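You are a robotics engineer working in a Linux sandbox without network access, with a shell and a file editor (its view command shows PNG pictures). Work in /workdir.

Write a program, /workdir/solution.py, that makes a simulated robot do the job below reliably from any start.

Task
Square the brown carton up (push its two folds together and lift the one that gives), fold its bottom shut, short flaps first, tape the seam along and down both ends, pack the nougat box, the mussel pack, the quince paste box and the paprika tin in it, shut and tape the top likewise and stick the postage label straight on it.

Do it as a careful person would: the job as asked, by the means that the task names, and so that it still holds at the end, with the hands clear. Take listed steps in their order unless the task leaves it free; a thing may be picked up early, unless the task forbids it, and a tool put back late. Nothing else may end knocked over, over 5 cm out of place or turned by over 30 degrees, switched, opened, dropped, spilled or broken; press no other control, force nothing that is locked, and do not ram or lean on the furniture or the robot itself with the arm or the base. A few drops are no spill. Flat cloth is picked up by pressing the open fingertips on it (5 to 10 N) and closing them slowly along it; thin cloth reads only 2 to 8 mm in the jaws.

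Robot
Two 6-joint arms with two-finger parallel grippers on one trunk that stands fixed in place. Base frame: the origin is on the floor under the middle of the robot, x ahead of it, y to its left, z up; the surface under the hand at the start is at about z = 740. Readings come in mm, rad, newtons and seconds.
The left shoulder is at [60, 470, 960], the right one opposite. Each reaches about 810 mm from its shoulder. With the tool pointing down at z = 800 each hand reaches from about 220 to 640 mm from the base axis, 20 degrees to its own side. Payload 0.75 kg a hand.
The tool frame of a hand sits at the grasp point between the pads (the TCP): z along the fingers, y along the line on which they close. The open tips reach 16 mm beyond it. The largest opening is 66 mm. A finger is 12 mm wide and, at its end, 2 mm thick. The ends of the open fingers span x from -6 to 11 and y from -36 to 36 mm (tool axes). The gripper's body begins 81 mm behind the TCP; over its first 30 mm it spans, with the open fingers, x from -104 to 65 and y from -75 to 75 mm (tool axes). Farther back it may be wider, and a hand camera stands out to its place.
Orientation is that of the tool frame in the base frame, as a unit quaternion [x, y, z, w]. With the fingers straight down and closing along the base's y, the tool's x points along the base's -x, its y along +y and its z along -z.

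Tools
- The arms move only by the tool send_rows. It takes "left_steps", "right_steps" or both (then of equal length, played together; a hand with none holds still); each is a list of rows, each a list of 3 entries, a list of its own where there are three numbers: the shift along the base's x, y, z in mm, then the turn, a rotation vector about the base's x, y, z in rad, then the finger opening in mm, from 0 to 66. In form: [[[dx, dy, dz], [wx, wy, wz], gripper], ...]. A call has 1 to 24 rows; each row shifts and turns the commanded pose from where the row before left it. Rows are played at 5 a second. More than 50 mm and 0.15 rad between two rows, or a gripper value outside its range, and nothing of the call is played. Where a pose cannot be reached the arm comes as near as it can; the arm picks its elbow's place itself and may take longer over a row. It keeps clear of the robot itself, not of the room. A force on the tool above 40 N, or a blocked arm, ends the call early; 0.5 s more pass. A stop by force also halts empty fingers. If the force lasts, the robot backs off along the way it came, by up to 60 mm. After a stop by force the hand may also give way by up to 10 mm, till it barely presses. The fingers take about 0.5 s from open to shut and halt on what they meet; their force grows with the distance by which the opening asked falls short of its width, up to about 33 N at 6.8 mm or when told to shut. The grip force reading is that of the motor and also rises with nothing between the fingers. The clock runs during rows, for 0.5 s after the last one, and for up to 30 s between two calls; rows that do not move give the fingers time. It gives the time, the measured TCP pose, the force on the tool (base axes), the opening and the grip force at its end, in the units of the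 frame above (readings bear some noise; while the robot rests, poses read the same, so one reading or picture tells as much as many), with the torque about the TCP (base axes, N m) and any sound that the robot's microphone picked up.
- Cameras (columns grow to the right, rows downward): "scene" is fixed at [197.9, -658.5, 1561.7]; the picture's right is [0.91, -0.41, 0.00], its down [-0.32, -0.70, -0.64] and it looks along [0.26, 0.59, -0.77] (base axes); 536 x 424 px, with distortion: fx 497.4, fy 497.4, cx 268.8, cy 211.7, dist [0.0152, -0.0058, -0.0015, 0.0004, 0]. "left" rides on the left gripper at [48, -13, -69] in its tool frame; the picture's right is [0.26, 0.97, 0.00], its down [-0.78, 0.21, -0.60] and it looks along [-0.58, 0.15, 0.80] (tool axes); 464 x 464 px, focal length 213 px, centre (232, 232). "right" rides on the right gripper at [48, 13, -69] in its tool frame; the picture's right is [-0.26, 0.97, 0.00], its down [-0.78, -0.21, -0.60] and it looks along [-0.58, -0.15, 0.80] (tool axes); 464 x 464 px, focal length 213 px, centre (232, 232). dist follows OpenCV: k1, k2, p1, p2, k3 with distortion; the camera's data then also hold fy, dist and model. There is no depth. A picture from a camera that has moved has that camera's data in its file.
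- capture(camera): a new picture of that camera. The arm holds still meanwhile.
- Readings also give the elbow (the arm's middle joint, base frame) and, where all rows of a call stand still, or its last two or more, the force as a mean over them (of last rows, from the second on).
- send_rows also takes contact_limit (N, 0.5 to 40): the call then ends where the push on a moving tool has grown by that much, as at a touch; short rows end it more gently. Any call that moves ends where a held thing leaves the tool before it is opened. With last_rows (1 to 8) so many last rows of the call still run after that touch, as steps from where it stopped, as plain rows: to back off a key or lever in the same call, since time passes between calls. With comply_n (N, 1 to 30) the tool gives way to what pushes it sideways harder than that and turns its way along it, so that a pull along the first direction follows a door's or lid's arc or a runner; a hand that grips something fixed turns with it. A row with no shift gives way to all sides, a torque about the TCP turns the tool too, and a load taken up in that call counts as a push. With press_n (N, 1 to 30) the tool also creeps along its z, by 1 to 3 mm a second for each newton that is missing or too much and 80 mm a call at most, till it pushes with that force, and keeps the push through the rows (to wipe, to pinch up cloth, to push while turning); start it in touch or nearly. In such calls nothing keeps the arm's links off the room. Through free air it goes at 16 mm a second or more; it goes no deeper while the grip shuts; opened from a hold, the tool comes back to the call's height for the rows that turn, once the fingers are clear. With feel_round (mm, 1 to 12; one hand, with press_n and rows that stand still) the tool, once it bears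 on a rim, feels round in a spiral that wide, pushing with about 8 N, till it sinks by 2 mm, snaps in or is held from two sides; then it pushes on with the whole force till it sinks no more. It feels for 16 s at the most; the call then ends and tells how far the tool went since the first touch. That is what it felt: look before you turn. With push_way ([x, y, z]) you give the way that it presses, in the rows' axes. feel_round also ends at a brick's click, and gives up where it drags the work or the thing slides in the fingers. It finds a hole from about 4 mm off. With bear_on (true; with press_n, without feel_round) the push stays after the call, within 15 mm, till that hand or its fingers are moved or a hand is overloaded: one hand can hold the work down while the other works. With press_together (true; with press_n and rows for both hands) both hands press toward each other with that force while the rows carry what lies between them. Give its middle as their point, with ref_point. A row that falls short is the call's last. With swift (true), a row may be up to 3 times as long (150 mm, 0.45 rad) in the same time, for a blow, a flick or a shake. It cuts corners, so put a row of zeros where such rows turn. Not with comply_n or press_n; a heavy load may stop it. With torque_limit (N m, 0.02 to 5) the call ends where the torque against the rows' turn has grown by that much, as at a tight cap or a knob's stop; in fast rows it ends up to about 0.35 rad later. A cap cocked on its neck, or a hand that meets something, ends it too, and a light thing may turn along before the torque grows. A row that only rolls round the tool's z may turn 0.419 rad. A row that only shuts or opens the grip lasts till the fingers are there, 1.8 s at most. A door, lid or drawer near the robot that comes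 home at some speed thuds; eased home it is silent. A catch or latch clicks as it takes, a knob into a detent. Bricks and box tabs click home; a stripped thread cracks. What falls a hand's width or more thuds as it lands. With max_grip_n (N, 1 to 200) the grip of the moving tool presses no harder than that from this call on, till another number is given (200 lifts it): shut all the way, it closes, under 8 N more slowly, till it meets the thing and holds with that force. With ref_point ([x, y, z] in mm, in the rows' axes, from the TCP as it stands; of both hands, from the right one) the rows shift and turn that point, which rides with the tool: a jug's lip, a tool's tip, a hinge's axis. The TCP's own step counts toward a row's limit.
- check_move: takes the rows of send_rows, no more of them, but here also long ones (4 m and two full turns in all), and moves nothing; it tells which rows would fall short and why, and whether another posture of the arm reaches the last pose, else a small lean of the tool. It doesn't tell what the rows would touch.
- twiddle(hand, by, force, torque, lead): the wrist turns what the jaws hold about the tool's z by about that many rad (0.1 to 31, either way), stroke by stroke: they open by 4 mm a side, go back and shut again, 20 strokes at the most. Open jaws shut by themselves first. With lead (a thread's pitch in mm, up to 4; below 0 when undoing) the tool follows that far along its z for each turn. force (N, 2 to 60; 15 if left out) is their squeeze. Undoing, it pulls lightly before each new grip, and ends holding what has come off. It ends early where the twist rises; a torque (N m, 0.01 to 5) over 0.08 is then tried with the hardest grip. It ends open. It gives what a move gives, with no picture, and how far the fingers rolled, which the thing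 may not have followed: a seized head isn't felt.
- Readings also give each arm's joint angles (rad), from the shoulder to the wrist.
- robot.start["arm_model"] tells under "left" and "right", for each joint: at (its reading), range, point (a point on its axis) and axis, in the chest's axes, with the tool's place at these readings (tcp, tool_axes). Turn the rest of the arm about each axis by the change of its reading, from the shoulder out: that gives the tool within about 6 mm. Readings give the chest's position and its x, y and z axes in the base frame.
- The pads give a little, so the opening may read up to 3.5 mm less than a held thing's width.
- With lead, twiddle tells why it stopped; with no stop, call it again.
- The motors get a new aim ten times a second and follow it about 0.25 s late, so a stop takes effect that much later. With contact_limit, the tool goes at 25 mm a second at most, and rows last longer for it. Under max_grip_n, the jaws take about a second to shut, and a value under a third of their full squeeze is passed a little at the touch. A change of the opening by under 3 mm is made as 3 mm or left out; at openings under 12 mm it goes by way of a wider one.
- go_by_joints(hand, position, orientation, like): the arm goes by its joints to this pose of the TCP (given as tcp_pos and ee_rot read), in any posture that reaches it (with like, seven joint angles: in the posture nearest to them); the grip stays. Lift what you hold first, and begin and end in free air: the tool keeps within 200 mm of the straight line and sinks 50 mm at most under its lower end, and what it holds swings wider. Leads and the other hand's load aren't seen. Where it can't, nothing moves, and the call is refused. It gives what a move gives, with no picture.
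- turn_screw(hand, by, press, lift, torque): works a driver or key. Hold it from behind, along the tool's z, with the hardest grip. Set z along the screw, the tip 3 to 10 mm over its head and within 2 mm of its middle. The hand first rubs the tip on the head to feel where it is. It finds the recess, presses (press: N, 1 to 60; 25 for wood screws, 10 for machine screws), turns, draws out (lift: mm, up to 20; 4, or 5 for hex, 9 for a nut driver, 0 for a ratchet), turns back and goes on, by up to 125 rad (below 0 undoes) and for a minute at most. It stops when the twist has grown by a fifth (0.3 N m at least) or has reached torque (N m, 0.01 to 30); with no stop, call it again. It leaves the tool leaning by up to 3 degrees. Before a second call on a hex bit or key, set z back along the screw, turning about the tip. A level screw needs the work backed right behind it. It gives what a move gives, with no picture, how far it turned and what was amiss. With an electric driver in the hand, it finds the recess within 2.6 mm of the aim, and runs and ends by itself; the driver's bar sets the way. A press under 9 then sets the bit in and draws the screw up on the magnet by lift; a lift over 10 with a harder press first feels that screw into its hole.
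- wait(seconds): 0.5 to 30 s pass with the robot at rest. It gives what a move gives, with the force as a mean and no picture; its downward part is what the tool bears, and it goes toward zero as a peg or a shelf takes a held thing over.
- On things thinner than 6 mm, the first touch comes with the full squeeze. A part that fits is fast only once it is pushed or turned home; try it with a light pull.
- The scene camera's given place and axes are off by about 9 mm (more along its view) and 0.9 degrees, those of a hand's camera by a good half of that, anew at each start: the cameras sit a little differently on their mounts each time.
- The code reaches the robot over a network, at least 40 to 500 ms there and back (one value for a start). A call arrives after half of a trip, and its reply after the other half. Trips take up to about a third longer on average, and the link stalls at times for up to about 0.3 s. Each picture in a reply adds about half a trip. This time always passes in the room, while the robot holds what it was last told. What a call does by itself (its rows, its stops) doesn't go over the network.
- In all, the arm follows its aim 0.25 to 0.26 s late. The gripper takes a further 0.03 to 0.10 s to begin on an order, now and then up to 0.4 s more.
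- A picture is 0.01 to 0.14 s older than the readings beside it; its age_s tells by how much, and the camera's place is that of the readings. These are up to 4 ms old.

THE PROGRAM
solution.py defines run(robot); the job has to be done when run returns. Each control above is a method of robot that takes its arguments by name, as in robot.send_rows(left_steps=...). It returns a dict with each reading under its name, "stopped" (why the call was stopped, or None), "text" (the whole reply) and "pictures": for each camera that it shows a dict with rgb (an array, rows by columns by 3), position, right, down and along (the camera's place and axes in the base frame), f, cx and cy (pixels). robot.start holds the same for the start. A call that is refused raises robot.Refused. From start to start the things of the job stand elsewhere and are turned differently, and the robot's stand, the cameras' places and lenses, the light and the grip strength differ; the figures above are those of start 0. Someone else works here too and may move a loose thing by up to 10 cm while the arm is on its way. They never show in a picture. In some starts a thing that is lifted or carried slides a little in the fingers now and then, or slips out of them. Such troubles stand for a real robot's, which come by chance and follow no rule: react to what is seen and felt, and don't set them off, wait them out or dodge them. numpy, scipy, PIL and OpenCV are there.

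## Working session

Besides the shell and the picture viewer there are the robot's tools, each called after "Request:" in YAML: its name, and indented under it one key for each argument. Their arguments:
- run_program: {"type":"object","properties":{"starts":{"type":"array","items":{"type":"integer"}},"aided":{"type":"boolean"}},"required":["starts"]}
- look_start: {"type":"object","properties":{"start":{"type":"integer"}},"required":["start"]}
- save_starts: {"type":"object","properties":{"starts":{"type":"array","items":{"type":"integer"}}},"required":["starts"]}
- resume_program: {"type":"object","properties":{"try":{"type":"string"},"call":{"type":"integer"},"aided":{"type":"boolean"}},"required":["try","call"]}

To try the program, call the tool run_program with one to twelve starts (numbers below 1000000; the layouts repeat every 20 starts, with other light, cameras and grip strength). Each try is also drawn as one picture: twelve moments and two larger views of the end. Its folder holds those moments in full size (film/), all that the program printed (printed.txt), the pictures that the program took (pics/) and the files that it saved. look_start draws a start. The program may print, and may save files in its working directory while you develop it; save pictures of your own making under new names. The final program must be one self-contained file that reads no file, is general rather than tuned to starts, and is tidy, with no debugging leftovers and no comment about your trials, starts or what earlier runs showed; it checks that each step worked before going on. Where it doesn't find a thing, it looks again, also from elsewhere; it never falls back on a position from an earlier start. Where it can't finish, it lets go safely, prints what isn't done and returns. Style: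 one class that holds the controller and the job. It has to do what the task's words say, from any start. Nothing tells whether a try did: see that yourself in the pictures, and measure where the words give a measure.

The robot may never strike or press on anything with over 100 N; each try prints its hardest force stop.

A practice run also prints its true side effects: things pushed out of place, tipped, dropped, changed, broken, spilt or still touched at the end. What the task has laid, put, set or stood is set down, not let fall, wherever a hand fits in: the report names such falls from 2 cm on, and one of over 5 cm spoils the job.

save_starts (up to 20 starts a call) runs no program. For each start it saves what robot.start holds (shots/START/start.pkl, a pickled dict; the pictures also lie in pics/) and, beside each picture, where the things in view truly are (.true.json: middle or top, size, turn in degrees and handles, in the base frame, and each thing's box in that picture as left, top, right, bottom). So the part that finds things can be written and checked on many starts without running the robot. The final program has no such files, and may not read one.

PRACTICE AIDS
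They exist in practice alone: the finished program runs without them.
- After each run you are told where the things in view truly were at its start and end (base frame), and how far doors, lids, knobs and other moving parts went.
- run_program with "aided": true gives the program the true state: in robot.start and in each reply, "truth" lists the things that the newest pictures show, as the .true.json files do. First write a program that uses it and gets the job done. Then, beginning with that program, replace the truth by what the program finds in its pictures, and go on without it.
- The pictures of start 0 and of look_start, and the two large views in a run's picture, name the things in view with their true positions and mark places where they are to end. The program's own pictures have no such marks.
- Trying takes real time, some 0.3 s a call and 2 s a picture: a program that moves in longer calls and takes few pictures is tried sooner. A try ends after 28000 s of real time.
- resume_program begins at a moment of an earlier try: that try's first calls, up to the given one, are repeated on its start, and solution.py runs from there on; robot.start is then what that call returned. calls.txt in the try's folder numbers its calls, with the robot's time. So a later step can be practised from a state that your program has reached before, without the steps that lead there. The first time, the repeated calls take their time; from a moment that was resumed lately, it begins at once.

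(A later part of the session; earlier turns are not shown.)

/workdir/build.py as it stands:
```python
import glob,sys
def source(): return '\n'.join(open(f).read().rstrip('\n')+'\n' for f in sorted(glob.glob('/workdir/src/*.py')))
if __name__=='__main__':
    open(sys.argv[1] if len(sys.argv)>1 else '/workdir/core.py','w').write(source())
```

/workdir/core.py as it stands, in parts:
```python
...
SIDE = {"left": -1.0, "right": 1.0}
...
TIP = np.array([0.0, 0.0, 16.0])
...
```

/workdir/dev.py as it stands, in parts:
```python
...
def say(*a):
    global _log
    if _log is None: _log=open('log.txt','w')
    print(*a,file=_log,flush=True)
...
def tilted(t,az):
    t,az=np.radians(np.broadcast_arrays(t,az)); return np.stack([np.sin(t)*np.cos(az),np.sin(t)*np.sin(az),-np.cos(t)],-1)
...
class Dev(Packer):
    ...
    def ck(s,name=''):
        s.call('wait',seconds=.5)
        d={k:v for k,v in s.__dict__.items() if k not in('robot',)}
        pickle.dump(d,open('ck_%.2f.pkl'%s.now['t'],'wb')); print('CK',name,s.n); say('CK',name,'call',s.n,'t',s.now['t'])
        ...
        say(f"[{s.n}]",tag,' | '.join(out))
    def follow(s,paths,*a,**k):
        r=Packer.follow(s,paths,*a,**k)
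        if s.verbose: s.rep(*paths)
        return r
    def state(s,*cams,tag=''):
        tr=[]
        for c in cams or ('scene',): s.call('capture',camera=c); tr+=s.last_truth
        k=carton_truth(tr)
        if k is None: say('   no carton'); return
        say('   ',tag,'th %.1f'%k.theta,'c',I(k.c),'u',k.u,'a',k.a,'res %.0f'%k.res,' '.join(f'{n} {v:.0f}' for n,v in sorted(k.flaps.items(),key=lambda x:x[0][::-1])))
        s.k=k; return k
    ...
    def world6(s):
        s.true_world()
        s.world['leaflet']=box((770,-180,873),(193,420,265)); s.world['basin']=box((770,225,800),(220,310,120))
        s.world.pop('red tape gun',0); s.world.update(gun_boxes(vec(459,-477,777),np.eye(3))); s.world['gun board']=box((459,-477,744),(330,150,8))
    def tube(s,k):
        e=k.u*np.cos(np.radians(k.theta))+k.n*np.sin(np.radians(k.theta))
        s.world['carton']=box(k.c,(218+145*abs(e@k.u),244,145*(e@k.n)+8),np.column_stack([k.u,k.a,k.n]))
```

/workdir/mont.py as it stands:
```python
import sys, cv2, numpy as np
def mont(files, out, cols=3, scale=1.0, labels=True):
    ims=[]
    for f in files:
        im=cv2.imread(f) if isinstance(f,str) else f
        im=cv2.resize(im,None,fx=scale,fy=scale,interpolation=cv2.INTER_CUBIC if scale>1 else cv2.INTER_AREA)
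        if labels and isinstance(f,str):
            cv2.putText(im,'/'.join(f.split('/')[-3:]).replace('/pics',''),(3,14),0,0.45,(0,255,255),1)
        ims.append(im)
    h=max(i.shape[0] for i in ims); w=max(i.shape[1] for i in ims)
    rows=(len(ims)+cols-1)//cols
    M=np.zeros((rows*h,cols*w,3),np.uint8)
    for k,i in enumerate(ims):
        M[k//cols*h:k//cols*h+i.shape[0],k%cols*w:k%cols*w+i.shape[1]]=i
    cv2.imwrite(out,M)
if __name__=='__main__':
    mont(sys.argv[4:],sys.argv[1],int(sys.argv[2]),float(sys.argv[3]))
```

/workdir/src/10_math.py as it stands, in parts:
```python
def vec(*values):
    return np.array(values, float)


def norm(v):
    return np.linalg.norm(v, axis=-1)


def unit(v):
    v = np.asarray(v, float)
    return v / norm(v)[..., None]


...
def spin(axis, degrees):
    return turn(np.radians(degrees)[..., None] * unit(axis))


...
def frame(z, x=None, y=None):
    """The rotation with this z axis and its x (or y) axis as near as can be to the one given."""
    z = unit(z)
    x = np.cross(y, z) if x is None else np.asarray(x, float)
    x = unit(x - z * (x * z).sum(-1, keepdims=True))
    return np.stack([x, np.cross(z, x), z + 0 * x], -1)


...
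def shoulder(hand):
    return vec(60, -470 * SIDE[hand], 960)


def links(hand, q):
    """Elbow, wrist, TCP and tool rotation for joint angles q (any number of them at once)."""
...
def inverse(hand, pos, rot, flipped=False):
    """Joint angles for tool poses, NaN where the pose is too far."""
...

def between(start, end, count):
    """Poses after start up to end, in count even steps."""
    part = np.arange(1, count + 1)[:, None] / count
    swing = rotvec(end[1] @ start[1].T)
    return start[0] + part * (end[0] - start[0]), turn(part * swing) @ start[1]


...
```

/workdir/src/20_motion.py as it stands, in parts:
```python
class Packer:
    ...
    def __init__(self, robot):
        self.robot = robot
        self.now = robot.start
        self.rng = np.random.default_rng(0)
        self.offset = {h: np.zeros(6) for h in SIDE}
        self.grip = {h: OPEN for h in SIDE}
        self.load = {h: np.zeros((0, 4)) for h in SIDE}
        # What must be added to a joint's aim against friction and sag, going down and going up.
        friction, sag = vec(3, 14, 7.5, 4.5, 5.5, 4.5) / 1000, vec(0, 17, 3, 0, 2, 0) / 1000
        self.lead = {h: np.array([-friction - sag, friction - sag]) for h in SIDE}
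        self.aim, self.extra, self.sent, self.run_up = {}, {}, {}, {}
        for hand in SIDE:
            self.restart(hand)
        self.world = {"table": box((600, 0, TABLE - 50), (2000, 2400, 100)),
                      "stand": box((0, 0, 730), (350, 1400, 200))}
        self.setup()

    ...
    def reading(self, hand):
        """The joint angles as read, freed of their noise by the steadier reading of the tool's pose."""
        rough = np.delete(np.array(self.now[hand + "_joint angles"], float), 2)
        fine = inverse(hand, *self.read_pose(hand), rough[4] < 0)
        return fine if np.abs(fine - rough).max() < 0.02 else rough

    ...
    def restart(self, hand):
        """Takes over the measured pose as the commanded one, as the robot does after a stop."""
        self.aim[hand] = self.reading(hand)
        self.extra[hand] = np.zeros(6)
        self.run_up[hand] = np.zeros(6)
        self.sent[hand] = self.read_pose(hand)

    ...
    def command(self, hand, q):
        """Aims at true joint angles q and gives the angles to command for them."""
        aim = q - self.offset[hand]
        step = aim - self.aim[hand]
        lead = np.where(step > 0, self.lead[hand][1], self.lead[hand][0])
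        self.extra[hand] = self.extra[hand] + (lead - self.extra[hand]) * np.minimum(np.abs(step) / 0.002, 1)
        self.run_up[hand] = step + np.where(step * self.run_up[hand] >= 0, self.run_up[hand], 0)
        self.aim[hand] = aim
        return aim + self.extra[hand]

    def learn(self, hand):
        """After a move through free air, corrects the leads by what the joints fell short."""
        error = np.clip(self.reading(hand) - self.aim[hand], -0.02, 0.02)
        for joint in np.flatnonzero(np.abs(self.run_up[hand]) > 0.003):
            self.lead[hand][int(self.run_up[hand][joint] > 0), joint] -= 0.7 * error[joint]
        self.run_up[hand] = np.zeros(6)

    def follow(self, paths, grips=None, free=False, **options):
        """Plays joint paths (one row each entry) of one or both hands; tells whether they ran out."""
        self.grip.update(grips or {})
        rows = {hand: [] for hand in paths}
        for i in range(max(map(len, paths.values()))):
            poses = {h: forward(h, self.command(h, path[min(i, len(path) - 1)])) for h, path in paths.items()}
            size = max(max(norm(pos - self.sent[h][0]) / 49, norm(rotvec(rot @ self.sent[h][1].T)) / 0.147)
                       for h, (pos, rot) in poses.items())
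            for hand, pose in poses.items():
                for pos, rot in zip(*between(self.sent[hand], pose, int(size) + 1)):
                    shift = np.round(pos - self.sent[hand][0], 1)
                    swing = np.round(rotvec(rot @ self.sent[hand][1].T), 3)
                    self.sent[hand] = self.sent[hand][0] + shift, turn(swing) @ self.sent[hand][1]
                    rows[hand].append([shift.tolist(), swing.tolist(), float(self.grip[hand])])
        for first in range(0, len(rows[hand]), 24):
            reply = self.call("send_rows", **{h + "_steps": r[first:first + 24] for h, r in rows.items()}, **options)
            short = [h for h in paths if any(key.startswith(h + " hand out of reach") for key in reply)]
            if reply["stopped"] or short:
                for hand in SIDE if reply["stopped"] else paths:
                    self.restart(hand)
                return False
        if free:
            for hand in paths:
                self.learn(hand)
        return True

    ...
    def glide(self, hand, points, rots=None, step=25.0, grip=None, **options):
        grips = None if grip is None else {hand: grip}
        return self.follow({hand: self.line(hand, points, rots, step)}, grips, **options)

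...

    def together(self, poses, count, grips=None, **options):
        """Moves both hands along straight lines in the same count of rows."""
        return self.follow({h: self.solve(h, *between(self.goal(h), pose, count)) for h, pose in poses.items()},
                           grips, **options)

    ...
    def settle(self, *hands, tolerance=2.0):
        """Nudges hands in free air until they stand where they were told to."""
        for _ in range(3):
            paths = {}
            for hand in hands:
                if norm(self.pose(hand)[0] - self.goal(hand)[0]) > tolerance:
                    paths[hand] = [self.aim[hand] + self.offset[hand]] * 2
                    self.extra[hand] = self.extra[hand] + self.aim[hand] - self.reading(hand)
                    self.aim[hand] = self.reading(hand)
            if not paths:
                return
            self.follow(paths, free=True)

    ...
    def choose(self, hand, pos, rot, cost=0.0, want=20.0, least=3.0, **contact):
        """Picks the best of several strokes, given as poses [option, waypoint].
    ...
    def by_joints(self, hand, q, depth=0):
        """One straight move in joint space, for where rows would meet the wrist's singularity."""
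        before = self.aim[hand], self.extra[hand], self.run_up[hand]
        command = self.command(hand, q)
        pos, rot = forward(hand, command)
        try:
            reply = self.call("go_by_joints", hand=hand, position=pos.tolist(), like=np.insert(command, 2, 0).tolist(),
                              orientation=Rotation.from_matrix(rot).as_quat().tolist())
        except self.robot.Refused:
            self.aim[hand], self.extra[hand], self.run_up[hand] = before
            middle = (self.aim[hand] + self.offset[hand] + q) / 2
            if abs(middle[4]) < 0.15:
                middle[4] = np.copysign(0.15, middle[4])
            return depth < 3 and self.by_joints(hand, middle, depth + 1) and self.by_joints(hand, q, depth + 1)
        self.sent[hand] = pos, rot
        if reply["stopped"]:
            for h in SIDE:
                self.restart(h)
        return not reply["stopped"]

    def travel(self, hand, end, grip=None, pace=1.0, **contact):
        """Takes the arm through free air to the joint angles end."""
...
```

```bash
cd /workdir && python3 - <<'EOF'
s=open('src/20_motion.py').read()
a=s.index("        # What must be added"); b=s.index("        for hand in SIDE:\n            self.restart(hand)")
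s=s[:a]+"        self.aim, self.slip, self.trim, self.sent = {}, {}, {}, {}\n"+s[b:]
s=s.replace('''        self.extra[hand] = np.zeros(6)
        self.run_up[hand] = np.zeros(6)
''','''        sag, friction = joint_drag(hand, self.aim[hand])
        self.slip[hand] = np.clip(sag / friction, -1, 1)
        self.trim[hand] = np.zeros(6)
''')
a=s.index("        lead = np.where(step > 0"); b=s.index("    def follow(")
s=s[:a]+'''        sag, friction = joint_drag(hand, aim)
        self.slip[hand] = np.clip(self.slip[hand] + step / 0.001, -1, 1)
        self.trim[hand] = self.trim[hand] * np.exp(-np.abs(step) / 0.25)
        self.aim[hand] = aim
        return aim - sag + self.slip[hand] * friction + self.trim[hand]

'''+s[b:]
s=s.replace("grips=None, free=False, **options","grips=None, **options").replace('''        if free:
            for hand in paths:
                self.learn(hand)
''','').replace(", free=True","")
a=s.index("                    paths[hand] = [self.aim"); b=s.index("            if not paths:")
s=s[:a]+'''                    error = self.reading(hand) - self.aim[hand]
                    error = np.where(np.abs(error) > vec(1.5, 1.5, 2, 4, 4, 6) / 1000, np.clip(error, -0.04, 0.04), 0)
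                    way = np.where(error == 0, self.slip[hand], -np.sign(error))
                    # A joint that must turn back is led short, so that it does not overshoot.
                    short = 0.2 * (way - self.slip[hand]) * joint_drag(hand, self.aim[hand])[1]
                    self.trim[hand], self.slip[hand] = self.trim[hand] - error - short, way
                    paths[hand] = [self.aim[hand] + self.offset[hand]] * 2
'''+s[b:]
s=s.replace("before = self.aim[hand], self.extra[hand], self.run_up[hand]","before = self.aim[hand], self.slip[hand], self.trim[hand]").replace("self.aim[hand], self.extra[hand], self.run_up[hand] = before","self.aim[hand], self.slip[hand], self.trim[hand] = before")
open('src/20_motion.py','w').write(s)
s=open('src/10_math.py').read()
s=s.replace('''def between(''','''def joint_drag(hand, q):
    """How far each joint sags under the arm's weight, and how far its friction makes it trail (rad)."""
    elbow, wrist, _, rot = links(hand, q)
    lever = 0.35 * elbow + 0.65 * wrist + 32 * rot[:, 2] - shoulder(hand)
    weight = np.hypot(lever[0], lever[1]) / 400
    return vec(0, 26 * weight, 4, 0, 1, 0) / 1000, vec(3.6, 7.5 + 13 * weight, 7.2, 3.6, 4.5, 4.3) / 1000


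def between(''')
open('src/10_math.py','w').write(s)
EOF
cat > solution.py <<'EOF'
exec(open('/workdir/dev.py').read())
def run(robot):
    d=Dev(robot,6); d.world6(); k=d.state(); d.tube(k); u=unit(k.u*[1,1,0])
    for h in SIDE: d.by_joints(h,inverse(h,vec(350,-200*SIDE[h],1000),frame(-Z,x=-X)))
    c0=k.c*[1,1,0]+753*Z; c1=vec(385,-165,753)
    ps=lambda s,f: c0+(c1-c0)*f+s*(spin(Z,-90-12*f)@X)
    S={}
    for h,s in (('left',-110),('right',70)):
        t,az,ro=[x.ravel() for x in np.meshgrid([5,20,35,45],np.arange(0,360,30),np.arange(0,360,45))]
        R=(frame(tilted(t,az),x=-X)@spin(Z,ro))[:,None]; P=np.array([ps(s,0)+50*Z,ps(s,0),ps(s,1)])-R@TIP
        b=S[h]=d.choose(h,P,R,cost=t/20,opening=0,touch=('table','carton'))
        d.travel(h,b.q[0],grip=0)
    d.settle(*SIDE)
    d.together({h:(b.pos[1]-6*Z,b.rot[1]) for h,b in S.items()},5)
    d.together({h:(b.pos[2]-6*Z,b.rot[1]) for h,b in S.items()},8)
    d.together({h:(b.pos[2]+60*Z,b.rot[1]) for h,b in S.items()},4)
    k=d.state(); d.tube(k); u=unit(k.u*[1,1,0]); A=(k.c-u*177.5)*[1,1,0]+740*Z; C=A+355*u
    def side(h,p,t):
        w=u*-SIDE[h]; R=frame(w*np.sin(np.radians(t))-Z*np.cos(np.radians(t)),x=-w); return p-R@vec(-6,0,16),R
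    L=lambda p,t=27:side('left',p,t); R=lambda p,t=30:side('right',p,t)
    for h,(p,r) in (('left',L(A-14*u+45*Z)),('right',R(C+10*u+45*Z))):
        b=d.choose(h,p[None,None],r,least=-50); d.travel(h,b.q[0],grip=66)
    d.settle(*SIDE)
    d.together({'left':L(A-14*u+0*Z),'right':R(C+10*u+9*Z)},6); d.settle('right',tolerance=.8)
    A=A-12*u; C=C-12*u
    d.glide('right',*R(C-14*u+9*Z),step=5)
    def arc(th,push,move,r=145): th=np.radians(th); c=vec(210+r*np.cos(th),r*np.sin(th)); c*=1-push/norm(c); return A+u*(move+c[0])+Z*(c[1]+4)
    d.glide('right',*R(arc(9,20,0)),step=5); d.state()
    d.glide('right',*R(arc(14,28,0)),step=4); d.state()
    for th,push,move,tl,tr in ((28,18,0,27,28),(42,10,10,32,25),(55,6,30,38,22),(70,4,55,44,20),(85,2,70,50,20),(98,0,75,52,20)):
        d.together({'left':L(A+u*move+(12*np.sin(np.radians(tl))+2)*Z,tl),'right':R(arc(th,push,move),tr)},6); d.state()
    say(d.last_truth)
    d.together({'left':L(A+u*70+12*Z,50),'right':R(arc(75,-8,75),20)},8); d.state()
    d.together({'left':L(A+u*55+15*Z,48),'right':R(arc(55,-25,75)+20*Z,20)},8); d.state()
    d.together({'left':L(A+u*10+100*Z,45),'right':R(arc(55,-35,75)+80*Z,20)},5); d.state()
    d.ck('open')
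EOF
cat > last.sh <<'EOF'
#!/bin/bash
# usage: last.sh [cols scale glob]  -> prints log of newest run, montage of its pictures in v/a.png
R=${R:-$(ls -d /workdir/runs/*/ | sort | tail -1)}; echo $R; grep -v '^\[{' $R/log.txt | cut -c1-${W:-170} | tail -${N:-80}
cd $R/pics; F=$(ls ${3:-*.png} | grep -v ^000_ | tail -${M:-12}); [ -n "$F" ] && python3 /workdir/mont.py /workdir/v/a.png ${1:-4} ${2:-0.8} $F
EOF
```

```text
(no output)
```

Request:
run_program:
  starts: [6]
  aided: true

```text
start 6: the program ran to its end; ended at 52 s after 41 calls; force stops 0; side effects: none; picture: runs/035_start6/film.png
truly, at the start (base frame, mm): brown carton middle [431.0, -128.0, 742.0], turned -90.0 degrees; nougat box middle [572.0, 200.0, 759.0], turned 87.0 degrees; brown carton inside top [388.0, -128.0, 816.0], turned -90.0 degrees; mussel pack middle [486.0, 193.0, 762.0], turned 82.0 degrees; quince paste box middle [398.0, 326.0, 766.0], turned 81.0 degrees; paprika tin middle [518.0, 315.0, 781.0], turned 91.0 degrees; postage label middle [372.0, 203.0, 823.0], turned 85.0 degrees; label feeder middle [346.0, 206.0, 785.0], turned 85.0 degrees; brown carton left bottom flap middle [349.0, -95.0, 748.0], turned to 0.0 degrees (shut 90.0, open 0.0); brown carton front bottom flap middle [345.0, -128.0, 742.0], turned to 0.0 degrees (shut 90.0, open 0.0); brown carton left wall middle [431.0, -95.0, 748.0], turned to 2.0 degrees (shut 90.0, open 0.0); parcel board middle [451.0, 246.0, 744.0], turned 85.0 degrees; brown carton left top flap middle [512.0, -95.0, 748.0], turned to 0.0 degrees (shut 90.0, open 0.0); brown carton back bottom flap middle [346.0, -273.0, 751.0], turned to 0.0 degrees (shut 90.0, open 0.0); brown carton front top flap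 middle [516.0, -128.0, 742.0], turned to 0.0 degrees (shut 90.0, open 0.0); brown carton back wall middle [431.0, -273.0, 751.0], turned to 178.0 degrees (shut 90.0, open 0.0)
truly, at the end (base frame, mm): brown carton middle [391.0, -151.0, 742.0], turned -99.0 degrees; nougat box middle [572.0, 200.0, 759.0], turned 87.0 degrees; brown carton inside top [350.0, -144.0, 816.0], turned -99.0 degrees; mussel pack middle [486.0, 193.0, 762.0], turned 82.0 degrees; quince paste box middle [398.0, 326.0, 766.0], turned 81.0 degrees; paprika tin middle [518.0, 315.0, 781.0], turned 91.0 degrees; postage label middle [372.0, 203.0, 823.0], turned 85.0 degrees; brown carton left wall middle [398.0, -103.0, 788.0], turned to 36.5 degrees (shut 90.0, open 0.0); brown carton left top flap middle [479.0, -116.0, 788.0], turned to 0.0 degrees (shut 90.0, open 0.0); brown carton left bottom flap middle [318.0, -91.0, 788.0], turned to 0.0 degrees (shut 90.0, open 0.0); brown carton back wall middle [373.0, -266.0, 832.0], turned to 143.5 degrees (shut 90.0, open 0.0); brown carton right wall middle [366.0, -313.0, 785.0], turned to 36.5 degrees (shut 90.0, open 0.0); brown carton back top flap middle [458.0, -279.0, 832.0], turned to 0.0 degrees (shut 90.0, open 0.0); brown carton back bottom flap middle [289.0, -253.0, 832.0], turned to 0.0 degrees (shut 90.0, open 0.0); label feeder middle [346.0, 206.0, 785.0], turned 85.0 degrees; brown carton right top flap middle [446.0, -325.0, 785.0], turned to -0.0 degrees (shut 90.0, open 0.0)
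truly, parts that move: brown carton left bottom flap turns from 90 (shut) to 0 (open) degrees: 0 at the start, 0 to 0 on the way, 0 at the end; brown carton front bottom flap turns from 90 (shut) to 0 (open) degrees: 0 at the start, 0 to 0.7 on the way, 0.7 at the end; brown carton left wall turns from 90 (shut) to 0 (open) degrees: 2 at the start, 2 to 95.8 on the way, 36.5 at the end; brown carton left top flap turns from 90 (shut) to 0 (open) degrees: 0 at the start, 0 to 0 on the way, 0 at the end; brown carton back bottom flap turns from 90 (shut) to 0 (open) degrees: 0 at the start, 0 to 0 on the way, 0 at the end; brown carton front top flap turns from 90 (shut) to 0 (open) degrees: 0 at the start, 0 to 0 on the way, 0 at the end; brown carton back wall turns from 90 (shut) to 0 (open) degrees: 178 at the start, 84.2 to 178 on the way, 143.5 at the end; brown carton back top flap turns from 90 (shut) to 0 (open) degrees: 0 at the start, 0 to 0 on the way, 0 at the end
CK open 41
```

```bash
cd /workdir && ./last.sh 4 0.7 | sed 's/ a \[.*//'; grep "^\[{" runs/035_start6/log.txt | python3 -c "
import sys
for t in eval(sys.stdin.read()):
    if 'wall' in t['name'] or t['name']=='brown carton': print({k:t[k] for k in t if k in('name','centre','pivot','now','size','yaw','tilt')})"
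```

```text
/workdir/runs/035_start6/
     th 2.0 c 431 -200 746 u [ 0. -1.  0.]
[4]  l 426 -83 816 e -0 -1 0 F -10 13 4 gap 0.0
[5]  r 431 -271 817 e -1 -2 -2 F 3 2 4 gap 0.0
[6]  r 431 -270 817 e -0 -1 -2 F -1 -0 -7 gap 0.0
[7]  l 425 -85 767 e -1 -3 6 F -9 14 8 gap 0.0 | r 431 -269 769 e 0 1 6 F -3 -2 20 gap 0.0
[8]  l 402 -52 764 e -1 -2 4 F 10 -13 -6 gap 0.0 | r 376 -232 770 e 5 -0 7 F 11 4 1 gap 0.0
[9]  l 402 -50 824 e -1 -1 -2 F 0 1 -6 gap 0.0 | r 371 -232 829 e -0 1 0 F -0 -1 -6 gap 0.0
     th 2.0 c 394 -169 746 u [-0.16 -0.99  0.  ]
[11]  l 428 32 798 e 0 -0 1 F -11 8 2
[12]  r 362 -370 795 e 0 -2 -1 F -1 0 3
[13]  r 362 -368 795 e 1 -0 -1 F 5 -0 -5
[14]  l 430 32 757 e 3 0 6 F -1 6 12 | r 362 -366 759 e 1 1 -0 F -7 -3 8
[15]  r 362 -367 760 e 1 1 -0 F 7 2 -6
[16]  r 360 -368 760 e -2 -1 -0 F 7 2 -4
[17]  r 360 -368 760 e -1 -1 -0 F -8 1 10
[18]  r 369 -335 760 e 2 -3 -0 F -7 -7 9
[19]  r 369 -331 773 e 1 -7 -3 F -3 -10 -8
     th 3.1 c 400 -146 753 u [-0.16 -0.99  0.02]
[21]  r 371 -329 783 e 1 -15 -4 F -4 -20 -6
     th 10.8 c 400 -145 758 u [-0.15 -0.99 -0.01]
[23]  l 435 40 758 e 8 10 -1 F -2 9 -6 | r 371 -317 818 e 0 -6 -2 F -2 -7 -8
     th 19.6 c 397 -137 776 u [-0.16 -0.99  0.03]
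[25]  l 434 30 758 e 8 9 -1 F 3 6 8 | r 371 -313 849 e -0 -4 -1 F -1 -6 -8
     th 31.3 c 397 -141 791 u [-0.16 -0.99  0.04]
[27]  l 428 7 758 e 5 5 -1 F -6 12 6 | r 372 -310 873 e 1 -3 -0 F -1 -3 -8
     th 49.7 c 394 -152 804 u [-0.16 -0.99  0.  ]
[29]  l 424 -17 758 e 6 4 -0 F -9 13 8 | r 373 -303 891 e 0 -3 -1 F -0 -3 -8
     th 66.4 c 393 -162 813 u [-0.16 -0.99 -0.02]
[31]  l 421 -32 757 e 5 4 0 F -10 14 7 | r 376 -283 901 e 0 -3 0 F -8 -6 1
     th 82.3 c 392 -159 818 u [-0.16 -0.99 -0.03]
[33]  l 421 -36 757 e 5 4 0 F -8 13 9 | r 381 -256 903 e 1 -1 3 F -6 -6 7
     th 95.8 c 393 -147 820 u [-0.17 -0.98 -0.04]
[35]  l 417 -34 757 e 0 1 -1 F 13 -10 -9 | r 368 -318 901 e -1 0 -0 F 10 3 -4
     th 36.6 c 382 -209 788 u [-0.15 -0.99 -0.02]
[37]  l 419 -19 759 e 1 2 -2 F 10 -10 -9 | r 359 -380 905 e 0 -0 -0 F 9 2 -3
     th 36.5 c 382 -208 787 u [-0.15 -0.99  0.  ]
[39]  l 426 23 846 e 1 0 -1 F 10 -10 -6 | r 358 -390 968 e 0 -1 -1 F 1 1 -6
     th 36.5 c 382 -208 787 u [-0.15 -0.99  0.  ]
CK open call 41 t 51.7
{'name': 'brown carton', 'centre': [393.0, -152.0, 746.0], 'size': [210.0, 96.0, 4.0], 'yaw': -100.0, 'tilt': 2}
{'name': 'brown carton left wall', 'centre': [412.0, -42.0, 824.0], 'pivot': [412.0, -39.0, 896.0], 'now': 95.8}
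{'name': 'brown carton right wall', 'centre': [375.0, -253.0, 816.0], 'pivot': [375.0, -255.0, 743.0], 'now': 95.8}
{'name': 'brown carton back wall', 'centre': [394.0, -143.0, 894.0], 'pivot': [377.0, -246.0, 888.0], 'now': 84.2}
```

```bash
cd /workdir && ls && wc -l src/*.py dev.py solution.py
```

```text
__pycache__
an1.py
an2.py
an3.py
an4.py
an5.py
an6.py
an7.py
build.py
cam.py
core.py
dev.py
exp_buckle.py
last.sh
lay.py
lib.py
mont.py
pics
runs
shots
solution.py
src
start0
tr.py
v
   27 src/00_head.py
  151 src/10_math.py
  313 src/20_motion.py
   88 dev.py
   36 solution.py
  615 total
```

```bash
cd /workdir && cat src/00_head.py src/10_math.py
```

```text
"""Squares up a flat carton, shuts and tapes its bottom, packs it, seals it and labels it.

Lengths are in mm and poses are true poses in the base frame: the joint readings plus
offsets that the program finds from its own pictures.
"""
import itertools
from types import SimpleNamespace as Record

import cv2
import numpy as np
from scipy.optimize import least_squares
from scipy.sparse.csgraph import dijkstra
from scipy.spatial.transform import Rotation

X, Y, Z = np.eye(3)
SIDE = {"left": -1.0, "right": 1.0}
OTHER = {"left": "right", "right": "left"}
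TABLE = 740.0

# The arms.
LOW = np.array([-3.054, -1.815, 0.035, -3.054, -1.832, -3.054])
HIGH = np.array([3.054, 1.221, 3.106, 3.054, 2.199, 3.054])
UPPER_ARM, ELBOW_BEND, FOREARM, HAND = np.hypot(300, 60), np.arctan2(60, 300), 300.0, 199.7
JOINT_COST = np.array([1.5, 1.5, 1.2, 0.6, 0.7, 0.5])
TIP = np.array([0.0, 0.0, 16.0])
OPEN = 66.0


def vec(*values):
    return np.array(values, float)


def norm(v):
    return np.linalg.norm(v, axis=-1)


def unit(v):
    v = np.asarray(v, float)
    return v / norm(v)[..., None]


def wrap(angle, period=2 * np.pi):
    return (angle + period / 2) % period - period / 2


def turn(rotvec):
    rotvec = np.asarray(rotvec, float)
    return Rotation.from_rotvec(rotvec.reshape(-1, 3)).as_matrix().reshape(rotvec.shape + (3,))


def spin(axis, degrees):
    return turn(np.radians(degrees)[..., None] * unit(axis))


def rotvec(rot):
    return Rotation.from_matrix(rot.reshape(-1, 3, 3)).as_rotvec().reshape(rot.shape[:-1])


def heading(v):
    return np.degrees(np.arctan2(v[1], v[0]))


def frame(z, x=None, y=None):
    """The rotation with this z axis and its x (or y) axis as near as can be to the one given."""
    z = unit(z)
    x = np.cross(y, z) if x is None else np.asarray(x, float)
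    x = unit(x - z * (x * z).sum(-1, keepdims=True))
    return np.stack([x, np.cross(z, x), z + 0 * x], -1)


def about(axis, angle):
    """Rotations about a coordinate axis (0, 1 or 2), for an array of angles in rad."""
    rot = np.zeros(np.shape(angle) + (3, 3))
    i, j = (axis + 1) % 3, (axis + 2) % 3
    rot[..., axis, axis] = 1
    rot[..., i, i] = rot[..., j, j] = np.cos(angle)
    rot[..., j, i] = np.sin(angle)
    rot[..., i, j] = -rot[..., j, i]
    return rot


def shoulder(hand):
    return vec(60, -470 * SIDE[hand], 960)


def links(hand, q):
    """Elbow, wrist, TCP and tool rotation for joint angles q (any number of them at once)."""
    s = SIDE[hand]
    base = about(2, s * q[..., 0])
    elbow = shoulder(hand) + UPPER_ARM * (base @ about(1, q[..., 1] + ELBOW_BEND))[..., 2]
    fore = base @ about(1, q[..., 1] + q[..., 2])
    wrist = elbow + FOREARM * fore[..., 2]
    rot = fore @ about(2, s * q[..., 3]) @ about(1, q[..., 4]) @ about(2, s * q[..., 5])
    return elbow, wrist, wrist + HAND * rot[..., 2], rot


def forward(hand, q):
    return links(hand, q)[2:]


def inverse(hand, pos, rot, flipped=False):
    """Joint angles for tool poses, NaN where the pose is too far."""
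    s = SIDE[hand]
    w = pos - HAND * rot[..., 2] - shoulder(hand)
    cos = ((w * w).sum(-1) - UPPER_ARM ** 2 - FOREARM ** 2) / (2 * UPPER_ARM * FOREARM)
    bend = np.arccos(np.clip(cos, -1, 1))
    q1 = np.arctan2(w[..., 1], w[..., 0])
    q2 = (np.arctan2(np.hypot(w[..., 0], w[..., 1]), w[..., 2]) - ELBOW_BEND
          - np.arctan2(FOREARM * np.sin(bend), UPPER_ARM + FOREARM * np.cos(bend)))
    q3 = bend + ELBOW_BEND
    m = np.swapaxes(about(2, q1) @ about(1, q2 + q3), -1, -2) @ rot
    q4 = wrap(s * np.arctan2(m[..., 1, 2], m[..., 0, 2]) + np.pi * flipped)
    q5 = np.arccos(np.clip(m[..., 2, 2], -1, 1)) * (-1 if flipped else 1)
    q6 = wrap(s * np.arctan2(m[..., 2, 1], -m[..., 2, 0]) + np.pi * flipped)
    q = np.stack([s * q1, q2, q3, q4, q5, q6], -1)
    return np.where(np.abs(cos)[..., None] <= 1, q, np.nan)


def joint_drag(hand, q):
    """How far each joint sags under the arm's weight, and how far its friction makes it trail (rad)."""
    elbow, wrist, _, rot = links(hand, q)
    lever = 0.35 * elbow + 0.65 * wrist + 32 * rot[:, 2] - shoulder(hand)
    weight = np.hypot(lever[0], lever[1]) / 400
    return vec(0, 26 * weight, 4, 0, 1, 0) / 1000, vec(3.6, 7.5 + 13 * weight, 7.2, 3.6, 4.5, 4.3) / 1000


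def between(start, end, count):
    """Poses after start up to end, in count even steps."""
    part = np.arange(1, count + 1)[:, None] / count
    swing = rotvec(end[1] @ start[1].T)
    return start[0] + part * (end[0] - start[0]), turn(part * swing) @ start[1]


def box(centre, size, rot=None, corner=0.0):
    """A box whose edges along its z are rounded by corner."""
    return Record(centre=np.array(centre, float), half=np.array(size, float) / 2,
                  rot=np.eye(3) if rot is None else rot, corner=corner)


def box_distance(b, points):
    def outside(s, t):
        return np.hypot(np.maximum(s, 0), np.maximum(t, 0)) + np.minimum(np.maximum(s, t), 0)

    d = np.abs((points - b.centre) @ b.rot) - b.half
    return outside(outside(d[..., 0] + b.corner, d[..., 1] + b.corner) - b.corner, d[..., 2])


def gun_boxes(pos, rot):
    """The tape gun's roll, handle and head; its x points from the handle to the roller."""
    parts = {"gun roll": ((35, 9, 0), (108, 108, 58), 54), "gun handle": ((-87, -18, -3), (134, 24, 34), 0),
             "gun head": ((112, -30, 0), (84, 66, 58), 20)}
    return {name: box(pos + rot @ vec(*at), size, rot, corner) for name, (at, size, corner) in parts.items()}


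def fill(b, radius):
    """Balls (x, y, z, radius) that roughly fill a box."""
    radius = min(radius, max(b.half.min(), 5.0))
    spans = np.maximum(b.half - radius, 0)
    axes = [np.linspace(-s, s, int(np.ceil(s / radius * 1.2)) + 1) for s in spans]
    points = np.array(list(itertools.product(*axes))) @ b.rot.T + b.centre
    return np.column_stack([points, np.full(len(points), radius)])


def hand_balls(hand, opening):
    """Balls that fill the fingers, and balls that fill the rest of the hand, in the tool frame."""
    fingers, body = [], []
    for side in (-1, 1):
        for z in (15, 6, -4, -15, -27, -40):
            radius, half = 1 + (16 - z) * 0.197, 5 + (16 - z) * 0.41
            fingers += [(x * (half - radius), side * (opening / 2 + radius), z, radius) for x in (-1, 0, 1)]
        body += [(x, side * (opening / 2 + 12), -64, 14) for x in (-9, 9)]
        body += [(-95, side * 15, -107, 10), (-95, side * 15, -133, 10)]
    body += [(x, y, -91, 12) for x in (-24, 14) for y in np.linspace(-64, 64, 7)]
    body += [(x, 13 * SIDE[hand], -84, 16) for x in (34, 51)]
    body += [(x, 0, -120, 25) for x in (-45, -78)]
    body += [(0, 0, z, 35) for z in (-120, -155, -190, -220)]
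    return np.array(fingers, float), np.array(body, float)
```

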